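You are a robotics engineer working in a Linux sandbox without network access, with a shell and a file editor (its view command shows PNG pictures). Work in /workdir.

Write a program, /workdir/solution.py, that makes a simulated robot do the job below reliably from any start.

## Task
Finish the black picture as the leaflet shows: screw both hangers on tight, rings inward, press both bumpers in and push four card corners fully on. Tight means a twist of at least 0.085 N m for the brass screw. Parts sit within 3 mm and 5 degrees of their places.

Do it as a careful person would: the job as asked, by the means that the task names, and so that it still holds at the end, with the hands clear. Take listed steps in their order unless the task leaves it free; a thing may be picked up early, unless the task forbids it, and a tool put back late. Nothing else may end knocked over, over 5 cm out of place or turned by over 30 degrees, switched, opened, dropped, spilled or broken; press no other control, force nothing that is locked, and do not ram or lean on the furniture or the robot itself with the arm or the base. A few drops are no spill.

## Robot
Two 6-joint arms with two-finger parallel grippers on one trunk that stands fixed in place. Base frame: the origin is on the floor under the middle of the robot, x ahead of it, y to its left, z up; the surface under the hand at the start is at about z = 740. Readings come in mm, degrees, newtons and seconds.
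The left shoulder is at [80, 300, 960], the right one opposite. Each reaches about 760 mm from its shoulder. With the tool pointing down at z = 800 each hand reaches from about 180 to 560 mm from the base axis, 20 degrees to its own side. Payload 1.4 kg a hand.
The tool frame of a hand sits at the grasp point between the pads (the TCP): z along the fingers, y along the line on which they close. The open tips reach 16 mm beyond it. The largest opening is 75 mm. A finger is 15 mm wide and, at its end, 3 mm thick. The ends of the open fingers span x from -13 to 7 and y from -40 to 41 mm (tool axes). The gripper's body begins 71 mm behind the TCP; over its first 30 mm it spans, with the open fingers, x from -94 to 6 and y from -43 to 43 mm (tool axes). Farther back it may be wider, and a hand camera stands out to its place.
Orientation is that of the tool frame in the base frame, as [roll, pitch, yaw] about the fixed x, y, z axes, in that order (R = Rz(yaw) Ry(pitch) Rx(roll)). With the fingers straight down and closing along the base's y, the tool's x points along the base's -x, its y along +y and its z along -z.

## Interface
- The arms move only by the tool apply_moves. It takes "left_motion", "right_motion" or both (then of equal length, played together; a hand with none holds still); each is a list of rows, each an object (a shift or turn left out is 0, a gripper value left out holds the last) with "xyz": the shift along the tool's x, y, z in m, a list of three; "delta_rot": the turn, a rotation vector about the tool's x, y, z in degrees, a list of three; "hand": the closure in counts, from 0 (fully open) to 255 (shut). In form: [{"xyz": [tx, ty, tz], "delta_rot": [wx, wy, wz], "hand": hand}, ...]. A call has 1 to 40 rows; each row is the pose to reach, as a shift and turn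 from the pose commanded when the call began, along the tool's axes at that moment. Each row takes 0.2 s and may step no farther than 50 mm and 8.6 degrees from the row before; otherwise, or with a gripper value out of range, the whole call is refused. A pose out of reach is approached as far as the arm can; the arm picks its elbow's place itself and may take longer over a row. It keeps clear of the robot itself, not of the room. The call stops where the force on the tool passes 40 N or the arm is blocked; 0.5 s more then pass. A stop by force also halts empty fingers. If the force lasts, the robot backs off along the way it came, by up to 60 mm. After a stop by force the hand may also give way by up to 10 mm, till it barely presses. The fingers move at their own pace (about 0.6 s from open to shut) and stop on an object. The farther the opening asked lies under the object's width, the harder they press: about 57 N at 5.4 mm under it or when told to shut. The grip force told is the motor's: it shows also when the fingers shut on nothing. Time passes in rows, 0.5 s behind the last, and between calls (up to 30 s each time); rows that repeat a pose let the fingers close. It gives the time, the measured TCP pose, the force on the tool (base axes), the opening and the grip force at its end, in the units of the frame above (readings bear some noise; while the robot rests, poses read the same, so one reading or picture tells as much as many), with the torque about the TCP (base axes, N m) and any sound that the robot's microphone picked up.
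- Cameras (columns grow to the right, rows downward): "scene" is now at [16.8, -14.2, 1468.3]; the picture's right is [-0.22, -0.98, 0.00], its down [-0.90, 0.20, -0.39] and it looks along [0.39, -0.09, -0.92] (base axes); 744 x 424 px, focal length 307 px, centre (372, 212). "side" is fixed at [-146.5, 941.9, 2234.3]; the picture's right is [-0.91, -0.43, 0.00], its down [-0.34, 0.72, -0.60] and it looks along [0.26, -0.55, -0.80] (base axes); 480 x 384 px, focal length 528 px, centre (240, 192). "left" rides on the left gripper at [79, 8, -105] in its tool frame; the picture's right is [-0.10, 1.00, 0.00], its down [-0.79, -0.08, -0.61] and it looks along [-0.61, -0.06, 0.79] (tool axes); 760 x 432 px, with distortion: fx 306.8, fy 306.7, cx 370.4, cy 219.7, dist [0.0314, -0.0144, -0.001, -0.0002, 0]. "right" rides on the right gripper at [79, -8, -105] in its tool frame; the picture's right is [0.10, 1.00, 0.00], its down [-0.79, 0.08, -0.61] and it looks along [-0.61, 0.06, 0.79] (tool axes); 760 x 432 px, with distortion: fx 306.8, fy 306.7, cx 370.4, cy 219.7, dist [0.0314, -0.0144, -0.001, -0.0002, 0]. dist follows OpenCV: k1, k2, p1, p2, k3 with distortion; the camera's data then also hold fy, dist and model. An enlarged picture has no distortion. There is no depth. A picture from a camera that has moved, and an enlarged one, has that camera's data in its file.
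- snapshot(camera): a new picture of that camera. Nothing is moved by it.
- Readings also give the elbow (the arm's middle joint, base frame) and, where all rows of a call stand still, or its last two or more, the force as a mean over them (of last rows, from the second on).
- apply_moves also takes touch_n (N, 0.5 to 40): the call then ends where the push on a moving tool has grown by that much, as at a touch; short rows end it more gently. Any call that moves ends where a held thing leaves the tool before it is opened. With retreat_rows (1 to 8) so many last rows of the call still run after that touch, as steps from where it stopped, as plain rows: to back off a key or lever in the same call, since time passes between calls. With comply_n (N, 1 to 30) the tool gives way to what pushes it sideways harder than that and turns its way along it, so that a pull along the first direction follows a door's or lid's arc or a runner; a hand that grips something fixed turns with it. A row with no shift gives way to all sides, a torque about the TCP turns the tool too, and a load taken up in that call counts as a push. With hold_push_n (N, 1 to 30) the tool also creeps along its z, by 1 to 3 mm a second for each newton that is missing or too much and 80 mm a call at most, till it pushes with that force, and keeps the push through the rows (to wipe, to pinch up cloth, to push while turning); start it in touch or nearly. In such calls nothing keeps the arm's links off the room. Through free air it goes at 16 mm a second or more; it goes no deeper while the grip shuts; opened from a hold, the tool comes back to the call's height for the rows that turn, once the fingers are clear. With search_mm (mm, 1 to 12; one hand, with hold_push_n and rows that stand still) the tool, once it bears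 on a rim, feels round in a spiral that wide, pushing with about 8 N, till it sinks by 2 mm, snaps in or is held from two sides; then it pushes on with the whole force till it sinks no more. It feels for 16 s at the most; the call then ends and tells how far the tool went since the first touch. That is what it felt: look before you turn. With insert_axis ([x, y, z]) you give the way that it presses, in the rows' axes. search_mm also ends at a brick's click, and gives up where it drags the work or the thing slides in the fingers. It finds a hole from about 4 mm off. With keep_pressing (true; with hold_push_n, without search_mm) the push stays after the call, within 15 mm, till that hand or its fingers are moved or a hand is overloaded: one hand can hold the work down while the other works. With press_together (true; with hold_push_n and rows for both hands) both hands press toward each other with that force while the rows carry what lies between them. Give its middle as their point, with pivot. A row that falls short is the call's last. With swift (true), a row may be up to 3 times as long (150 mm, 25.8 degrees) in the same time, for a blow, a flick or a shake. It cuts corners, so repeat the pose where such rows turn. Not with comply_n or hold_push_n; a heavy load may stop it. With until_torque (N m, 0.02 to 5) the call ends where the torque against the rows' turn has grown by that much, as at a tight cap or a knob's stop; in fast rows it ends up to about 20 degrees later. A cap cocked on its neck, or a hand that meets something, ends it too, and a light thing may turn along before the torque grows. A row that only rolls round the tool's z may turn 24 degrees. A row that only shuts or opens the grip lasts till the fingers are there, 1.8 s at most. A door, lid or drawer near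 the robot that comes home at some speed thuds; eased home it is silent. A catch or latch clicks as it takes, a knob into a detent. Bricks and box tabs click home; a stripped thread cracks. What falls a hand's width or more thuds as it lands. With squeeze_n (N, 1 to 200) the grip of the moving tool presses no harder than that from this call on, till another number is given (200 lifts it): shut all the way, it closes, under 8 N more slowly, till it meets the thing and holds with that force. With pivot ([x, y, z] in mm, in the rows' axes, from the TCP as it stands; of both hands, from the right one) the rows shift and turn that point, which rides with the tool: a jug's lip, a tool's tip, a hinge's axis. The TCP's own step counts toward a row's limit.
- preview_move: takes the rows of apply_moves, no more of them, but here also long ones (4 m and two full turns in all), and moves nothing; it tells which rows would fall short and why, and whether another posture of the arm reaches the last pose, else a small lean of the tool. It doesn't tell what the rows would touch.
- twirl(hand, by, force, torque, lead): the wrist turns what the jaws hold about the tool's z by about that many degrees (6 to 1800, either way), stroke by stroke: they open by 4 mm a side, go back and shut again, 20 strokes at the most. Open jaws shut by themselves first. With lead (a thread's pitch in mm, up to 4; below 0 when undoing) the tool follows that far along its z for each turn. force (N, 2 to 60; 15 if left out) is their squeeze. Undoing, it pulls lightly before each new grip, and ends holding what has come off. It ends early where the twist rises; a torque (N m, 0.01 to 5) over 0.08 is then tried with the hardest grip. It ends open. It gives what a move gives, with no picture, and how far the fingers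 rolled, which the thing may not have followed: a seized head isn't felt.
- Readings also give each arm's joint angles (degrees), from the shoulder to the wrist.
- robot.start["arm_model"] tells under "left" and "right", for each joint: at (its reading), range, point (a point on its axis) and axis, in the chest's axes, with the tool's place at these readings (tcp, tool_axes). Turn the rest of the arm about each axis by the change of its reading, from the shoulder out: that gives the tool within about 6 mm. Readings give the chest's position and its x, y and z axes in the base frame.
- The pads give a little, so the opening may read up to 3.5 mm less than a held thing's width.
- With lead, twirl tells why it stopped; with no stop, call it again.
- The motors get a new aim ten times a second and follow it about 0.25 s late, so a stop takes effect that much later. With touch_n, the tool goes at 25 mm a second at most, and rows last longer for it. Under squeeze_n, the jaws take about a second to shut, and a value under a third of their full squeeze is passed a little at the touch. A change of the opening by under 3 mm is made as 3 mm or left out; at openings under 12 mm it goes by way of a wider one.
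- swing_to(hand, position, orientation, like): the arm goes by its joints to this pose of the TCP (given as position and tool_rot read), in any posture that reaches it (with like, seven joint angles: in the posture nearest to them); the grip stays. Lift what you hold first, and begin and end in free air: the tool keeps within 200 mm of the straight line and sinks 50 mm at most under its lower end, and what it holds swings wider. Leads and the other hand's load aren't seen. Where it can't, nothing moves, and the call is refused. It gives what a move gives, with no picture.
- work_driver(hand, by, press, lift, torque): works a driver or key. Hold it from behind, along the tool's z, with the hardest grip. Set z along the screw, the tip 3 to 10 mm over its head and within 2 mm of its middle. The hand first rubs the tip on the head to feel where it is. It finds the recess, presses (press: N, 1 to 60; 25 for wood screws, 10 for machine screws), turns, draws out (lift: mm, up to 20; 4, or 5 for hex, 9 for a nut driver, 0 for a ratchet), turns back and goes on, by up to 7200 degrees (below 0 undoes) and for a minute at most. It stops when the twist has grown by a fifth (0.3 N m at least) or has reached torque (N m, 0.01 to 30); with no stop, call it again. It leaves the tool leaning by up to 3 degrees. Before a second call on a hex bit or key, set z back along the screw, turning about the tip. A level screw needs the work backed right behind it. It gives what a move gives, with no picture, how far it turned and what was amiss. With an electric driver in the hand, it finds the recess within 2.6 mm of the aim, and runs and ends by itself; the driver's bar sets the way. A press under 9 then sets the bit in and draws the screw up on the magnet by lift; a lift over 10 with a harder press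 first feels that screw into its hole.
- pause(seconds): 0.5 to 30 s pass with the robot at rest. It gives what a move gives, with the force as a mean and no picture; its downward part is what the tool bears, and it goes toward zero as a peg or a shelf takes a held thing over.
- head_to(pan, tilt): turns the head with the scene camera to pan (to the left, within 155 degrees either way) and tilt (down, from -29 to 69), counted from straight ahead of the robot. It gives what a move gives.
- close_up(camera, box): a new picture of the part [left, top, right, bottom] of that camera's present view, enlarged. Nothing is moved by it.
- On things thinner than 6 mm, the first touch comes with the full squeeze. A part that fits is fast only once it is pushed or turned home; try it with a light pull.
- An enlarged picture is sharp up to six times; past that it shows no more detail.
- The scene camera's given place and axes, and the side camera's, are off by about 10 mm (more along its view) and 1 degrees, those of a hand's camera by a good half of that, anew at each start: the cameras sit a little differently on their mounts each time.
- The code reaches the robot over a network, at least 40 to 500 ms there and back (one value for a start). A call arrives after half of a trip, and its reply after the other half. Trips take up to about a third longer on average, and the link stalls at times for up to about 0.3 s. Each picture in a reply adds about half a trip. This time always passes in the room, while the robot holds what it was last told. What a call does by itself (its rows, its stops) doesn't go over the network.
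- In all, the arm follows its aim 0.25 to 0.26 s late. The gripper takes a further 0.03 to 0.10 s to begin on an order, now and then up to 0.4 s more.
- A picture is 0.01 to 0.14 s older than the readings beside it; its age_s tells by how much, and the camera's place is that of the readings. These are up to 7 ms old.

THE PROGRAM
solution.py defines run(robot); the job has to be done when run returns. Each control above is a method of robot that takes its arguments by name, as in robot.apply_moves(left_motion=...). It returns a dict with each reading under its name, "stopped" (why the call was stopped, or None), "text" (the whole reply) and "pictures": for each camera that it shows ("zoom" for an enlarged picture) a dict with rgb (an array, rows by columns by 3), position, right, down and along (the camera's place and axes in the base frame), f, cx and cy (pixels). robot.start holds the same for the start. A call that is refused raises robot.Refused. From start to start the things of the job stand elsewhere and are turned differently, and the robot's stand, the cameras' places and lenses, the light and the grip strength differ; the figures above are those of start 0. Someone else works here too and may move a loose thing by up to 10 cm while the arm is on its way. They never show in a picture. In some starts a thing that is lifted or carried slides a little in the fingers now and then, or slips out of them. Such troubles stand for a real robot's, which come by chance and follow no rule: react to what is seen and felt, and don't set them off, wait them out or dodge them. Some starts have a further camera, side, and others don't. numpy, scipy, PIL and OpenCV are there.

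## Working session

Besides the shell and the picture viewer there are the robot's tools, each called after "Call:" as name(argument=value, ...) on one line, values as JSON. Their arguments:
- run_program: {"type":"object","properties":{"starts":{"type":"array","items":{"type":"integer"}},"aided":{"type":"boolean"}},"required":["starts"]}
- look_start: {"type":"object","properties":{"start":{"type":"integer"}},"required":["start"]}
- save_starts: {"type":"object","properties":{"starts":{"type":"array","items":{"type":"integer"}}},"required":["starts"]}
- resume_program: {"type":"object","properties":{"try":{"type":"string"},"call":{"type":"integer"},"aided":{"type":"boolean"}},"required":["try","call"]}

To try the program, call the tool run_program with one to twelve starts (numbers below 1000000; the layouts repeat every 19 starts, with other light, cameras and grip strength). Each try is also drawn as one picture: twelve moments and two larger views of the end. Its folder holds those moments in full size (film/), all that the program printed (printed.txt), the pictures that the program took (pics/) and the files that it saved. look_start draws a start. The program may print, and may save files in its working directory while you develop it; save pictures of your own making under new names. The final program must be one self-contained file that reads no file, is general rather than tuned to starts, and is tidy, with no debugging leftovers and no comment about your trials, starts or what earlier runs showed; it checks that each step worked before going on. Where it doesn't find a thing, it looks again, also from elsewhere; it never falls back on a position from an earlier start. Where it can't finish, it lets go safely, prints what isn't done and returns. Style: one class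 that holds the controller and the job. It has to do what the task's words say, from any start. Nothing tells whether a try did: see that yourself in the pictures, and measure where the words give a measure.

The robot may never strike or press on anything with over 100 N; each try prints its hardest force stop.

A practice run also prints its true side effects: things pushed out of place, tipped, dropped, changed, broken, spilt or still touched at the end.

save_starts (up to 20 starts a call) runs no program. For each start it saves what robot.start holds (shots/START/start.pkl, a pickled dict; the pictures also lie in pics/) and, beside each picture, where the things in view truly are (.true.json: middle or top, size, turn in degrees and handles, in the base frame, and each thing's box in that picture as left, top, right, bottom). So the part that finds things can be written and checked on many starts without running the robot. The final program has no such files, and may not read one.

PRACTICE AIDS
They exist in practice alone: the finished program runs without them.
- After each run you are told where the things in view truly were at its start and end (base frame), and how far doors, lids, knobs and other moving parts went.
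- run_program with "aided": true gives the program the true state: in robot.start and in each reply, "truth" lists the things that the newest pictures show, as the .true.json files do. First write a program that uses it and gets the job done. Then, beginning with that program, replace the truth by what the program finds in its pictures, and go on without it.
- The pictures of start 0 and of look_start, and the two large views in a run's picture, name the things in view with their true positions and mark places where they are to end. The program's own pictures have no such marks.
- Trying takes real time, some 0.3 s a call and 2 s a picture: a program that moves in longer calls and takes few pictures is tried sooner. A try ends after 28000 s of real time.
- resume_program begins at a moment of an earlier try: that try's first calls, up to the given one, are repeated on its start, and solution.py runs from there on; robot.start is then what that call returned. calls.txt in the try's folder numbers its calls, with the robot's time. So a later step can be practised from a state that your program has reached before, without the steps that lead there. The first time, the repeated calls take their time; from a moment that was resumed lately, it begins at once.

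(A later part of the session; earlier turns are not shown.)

View /tmp/c192.png

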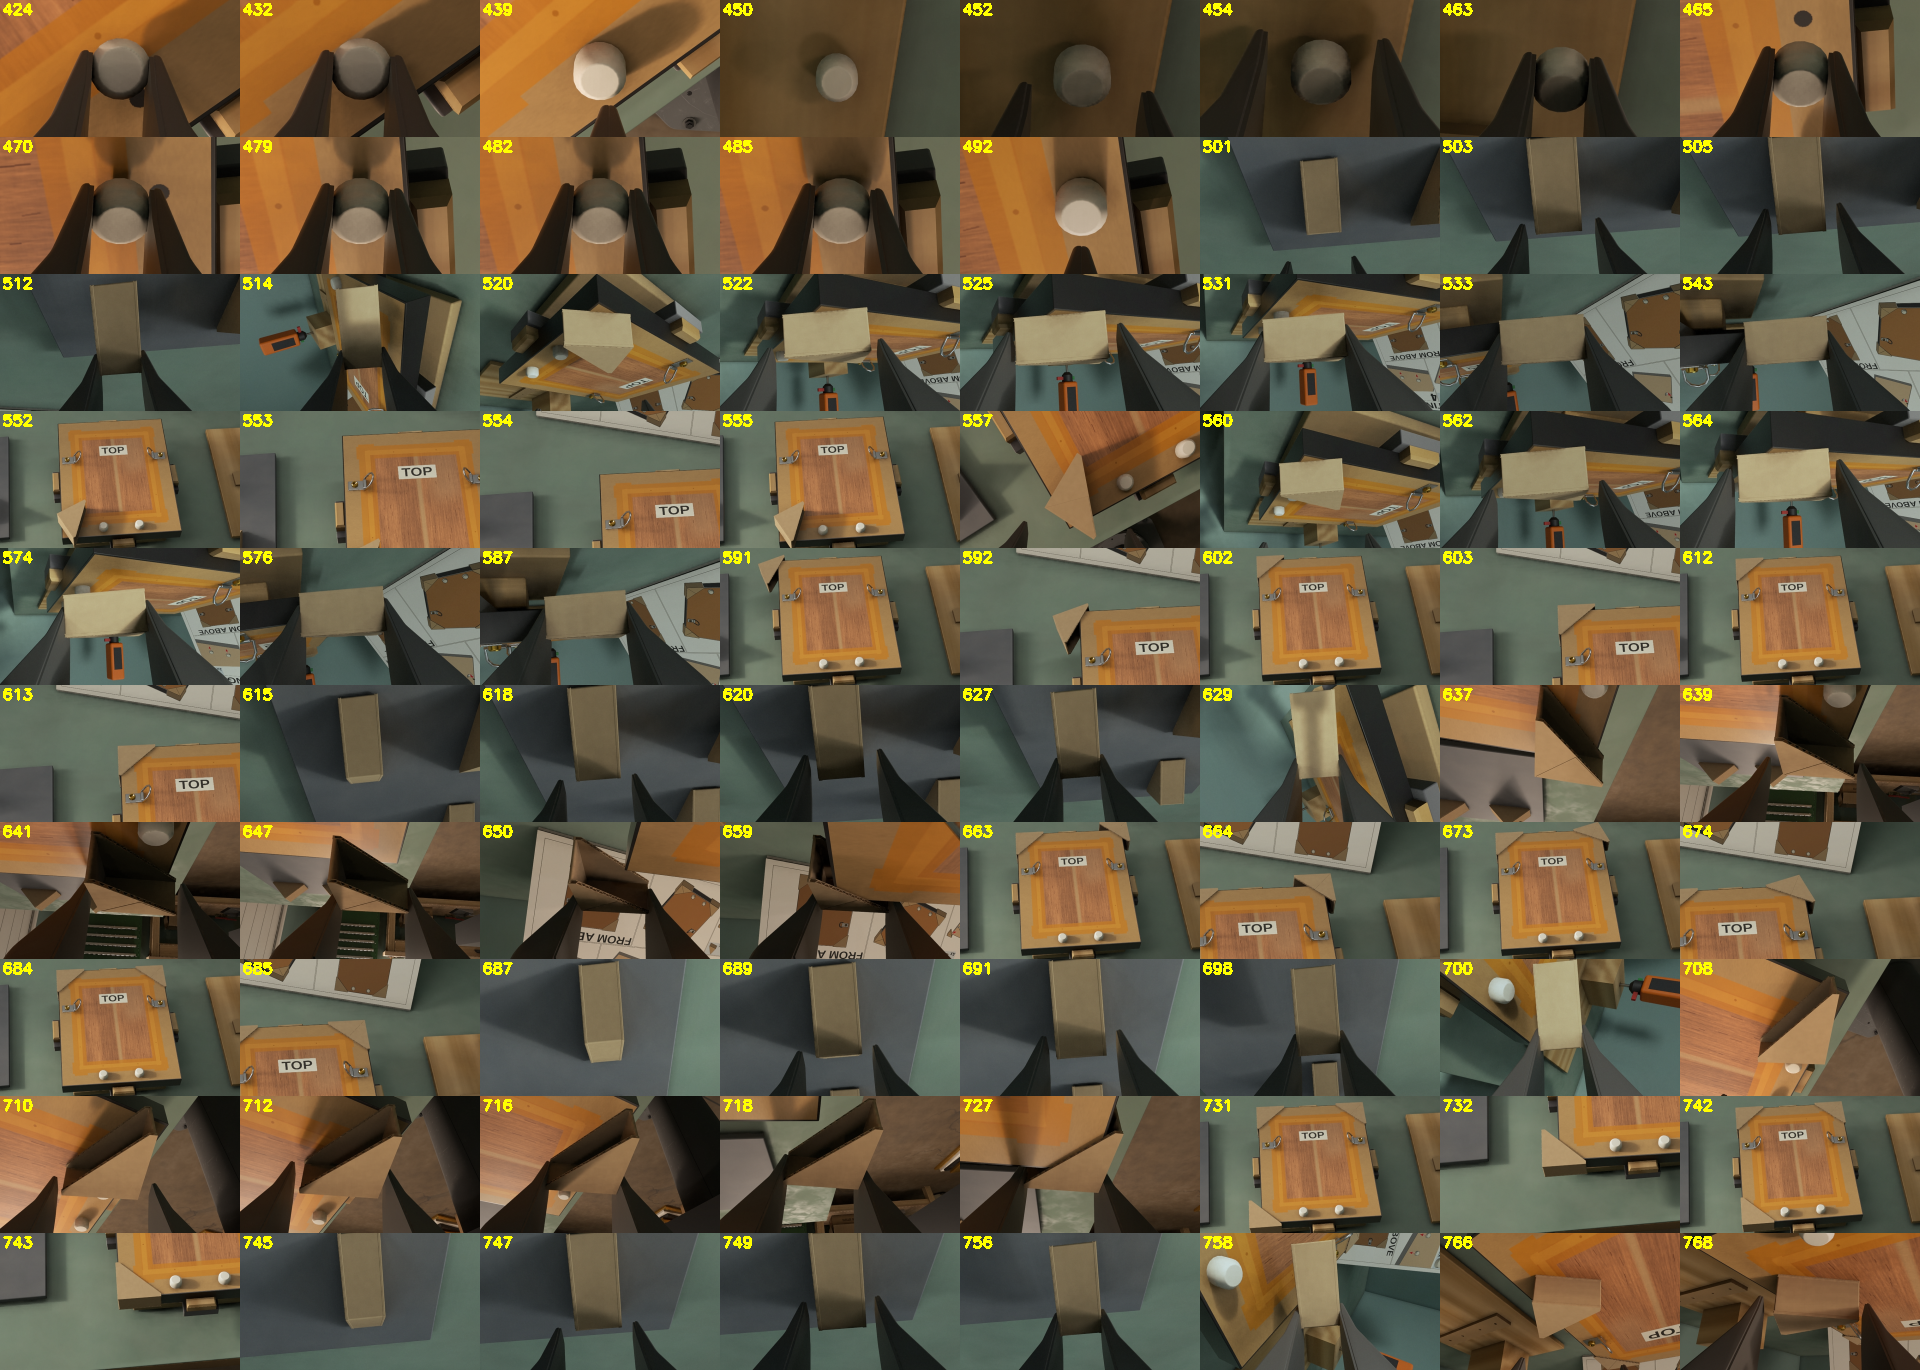

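View /tmp/c199.png

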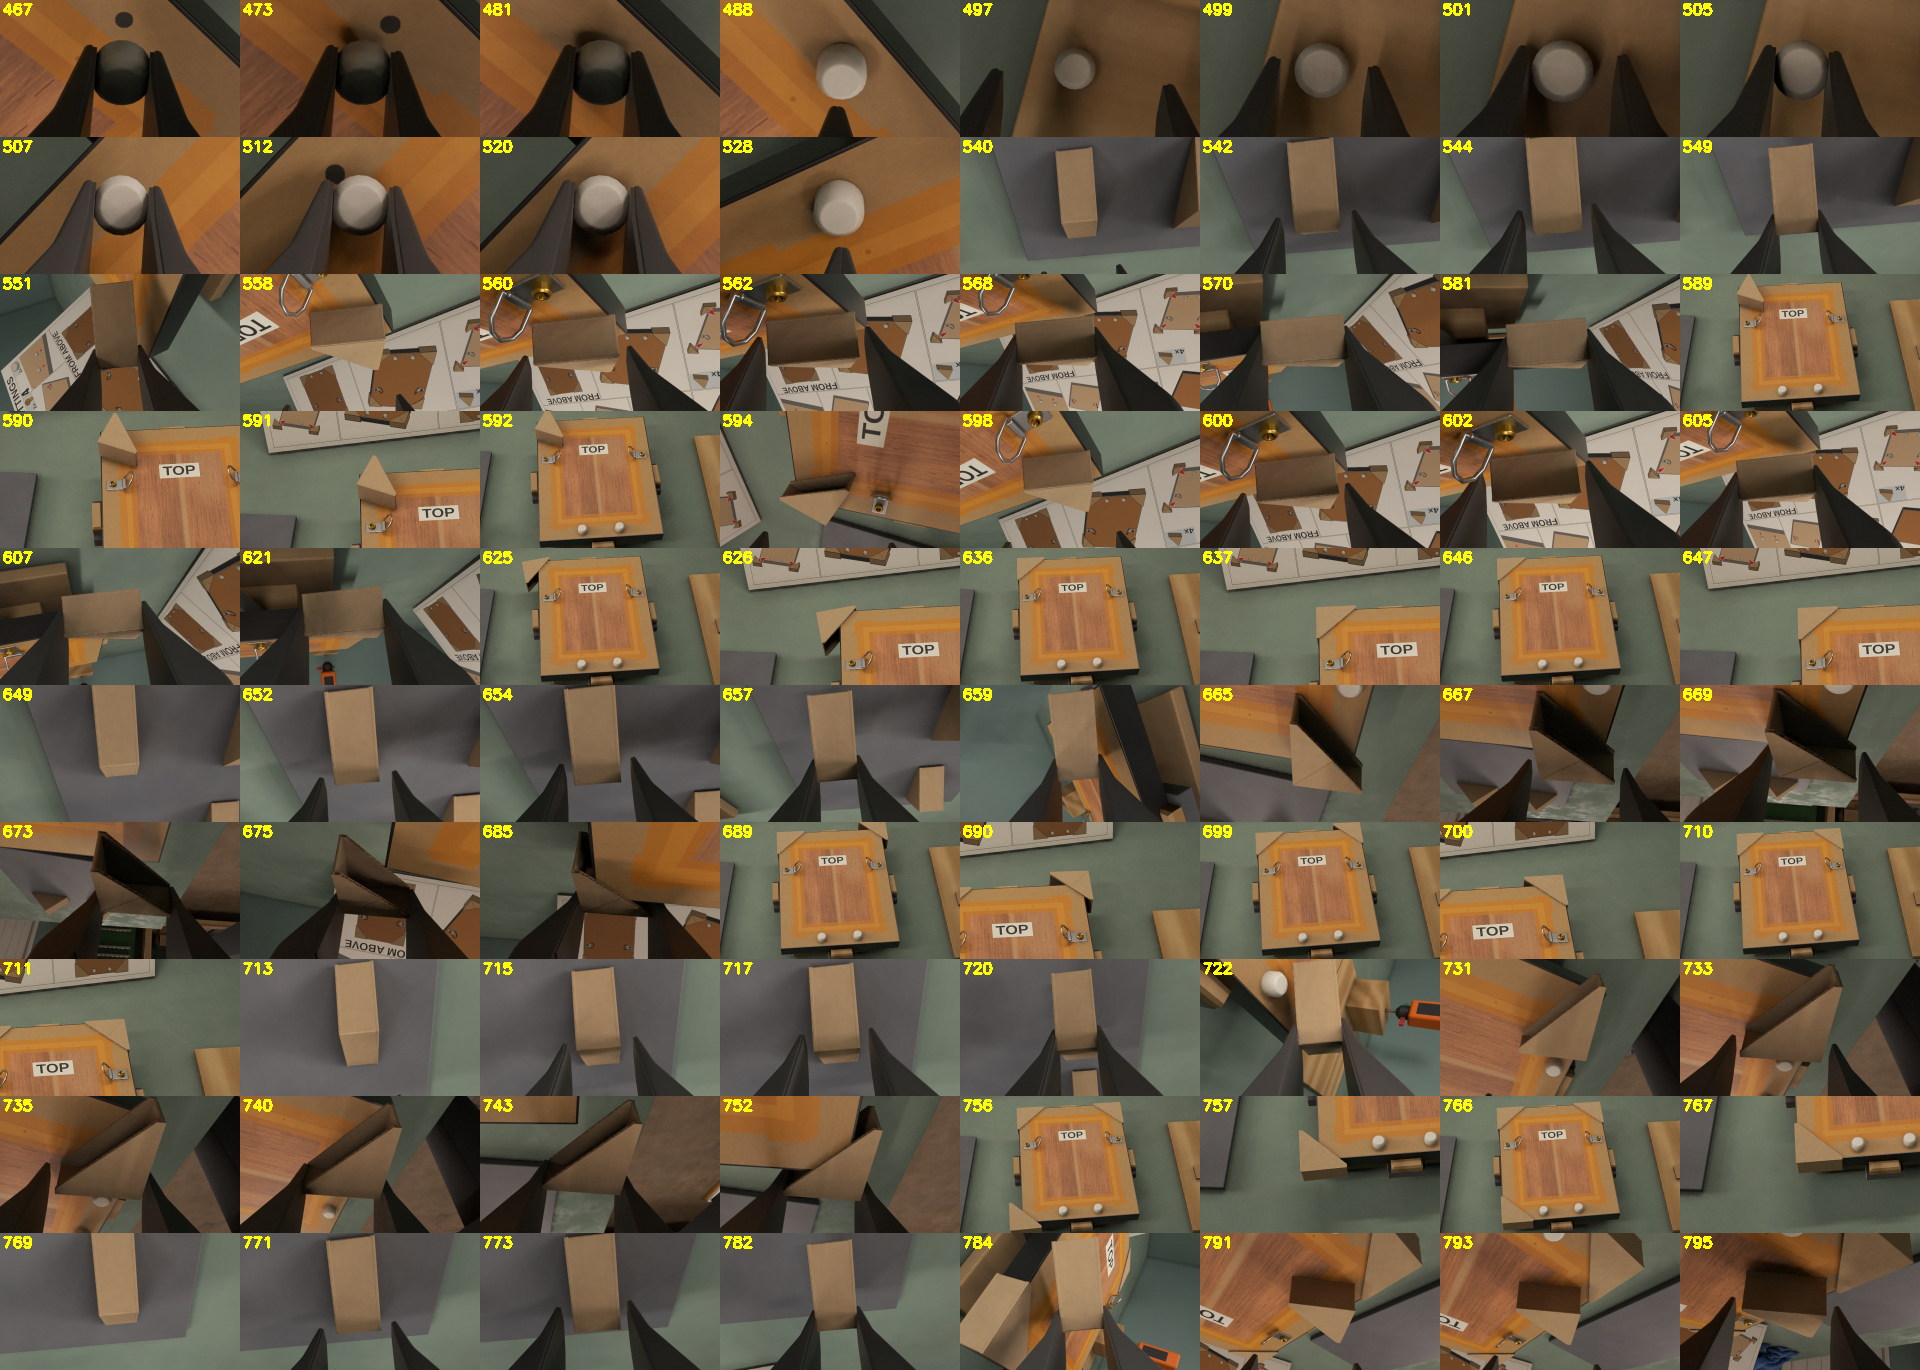

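View /tmp/c198.png

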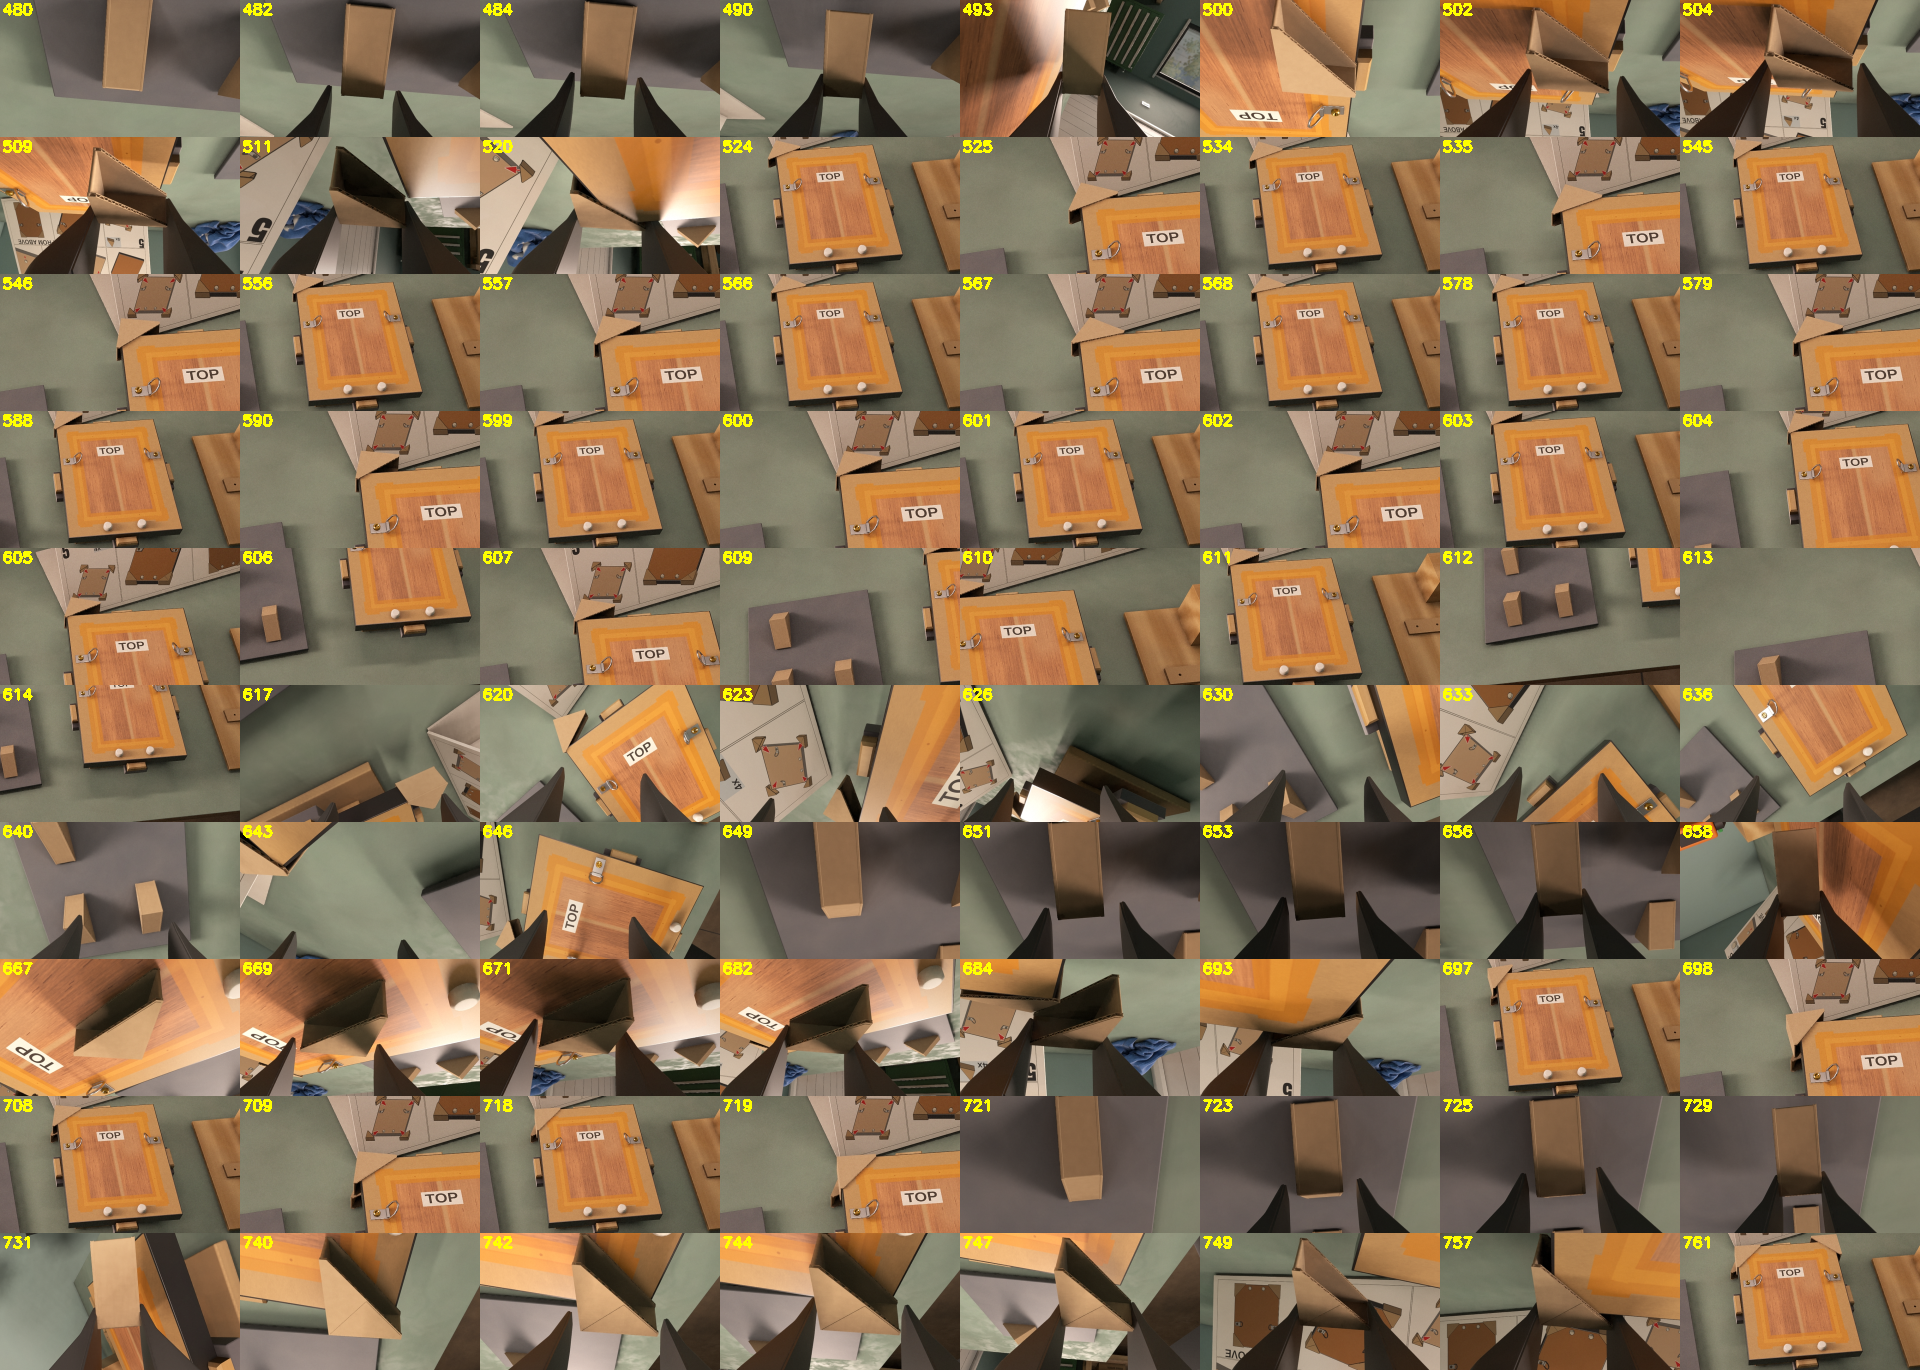

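```bash
cd /workdir; cmp solution.py runs/057_start201/solution.py && echo "identical to the tested file"; python3 -m py_compile solution.py && echo compiles; grep -nE "^(import|from|class|def) " solution.py; grep -nE "\bopen\(|imread|imwrite|pickle|np\.load|truth|TODO|debug" solution.py; grep -n "print(" solution.py
```

```text
identical to the tested file
compiles
6:import itertools
7:import operator
8:from types import SimpleNamespace as Record
10:import cv2
11:import numpy as np
12:from scipy.optimize import least_squares
13:from scipy.sparse.csgraph import dijkstra
14:from scipy.spatial.transform import Rotation
19:def turn(axis, degrees):
30:def shift(x=0.0, y=0.0, z=0.0):
36:def pose_of(position, axes):
42:def twist(step):
49:def gap(pose, origin):
55:def stepped(pose, step):
60:def carry(pose, points):
68:def norm(vectors):
72:def unit(vectors):
76:def wrap(degrees):
80:def heading(pose):
111:def arm_frames(side, joints):
121:def arm_joints(side, tool):
137:def gravity_torques(side, joints):
150:def force_torques(side, joints, point, force):
156:def joint_errors(side, faults, joints, slack=0.0, torques=np.zeros(6)):
164:def foot_pose(side, faults):
169:def beads(start, end, count, radius):
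174:def hand_spheres(side, opening):
188:def brick(x, y, z):
192:def circle(radius, x=0.0, y=0.0, z=0.0, count=24):
197:def rectangle(half_length, half_width, x=0.0):
204:def lathe(*profile):
208:def wire(points, radius):
218:def shape(name, pieces, pitch, loops=(), **more):
230:def pinches(place, width, pad, pitches, squeeze, flips=(0, 180), play=6, worth=1.0, graze=0.0):
241:def resting(model, *turns):
364:def corner_seat(quadrant):
370:def corner_entries():
383:def view_of(picture, pose):
391:def project(view, points):
402:def rays(view, pixels):
408:def on_level(view, pixels, z):
414:def in_picture(view, pixels, margin=0.0):
419:def sample(image, pixels):
424:def blur(image, sigma):
428:def aimed_view(view, point, reach, grain):
441:def outline(view, model, pose, coarseness=1.0):
482:def silhouette(view, pieces, rim=0):
492:def hide(view, pieces, rim=2):
497:def in_view(view, pixels):
504:def edge_field(image, faint=2.5):
511:def search(view, model, poses, reach, grain, keep=4, level=1e3):
538:def find_moved(views, reckoned, shiny, point, reach, grain=0.2):
560:def likeness(view, model, pose):
571:def nearest_edges(view, pixels, normals, shades, reach):
590:def align(view, model, pose, doubt, reaches):
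620:def merge(pose, doubt, fit, eye, scatter=0.25, depth_scatter=0.012):
628:def spread(*sigmas):
632:def whitener(doubt):
636:def plan_view(view, z, low, high, grain):
644:def tints(image):
650:def patches(mask, opening=0, least=1):
659:def match_pattern(plan, places, pattern, yaws):
680:class PictureFitter:
2533:def run(robot):
2460:                print(f'{part.name}: {trouble}')
2510:            print(f'Nothing is done: {trouble}.')
2524:                print('The picture is finished.')
2530:        print('Not done:', ', '.join(undone))
```

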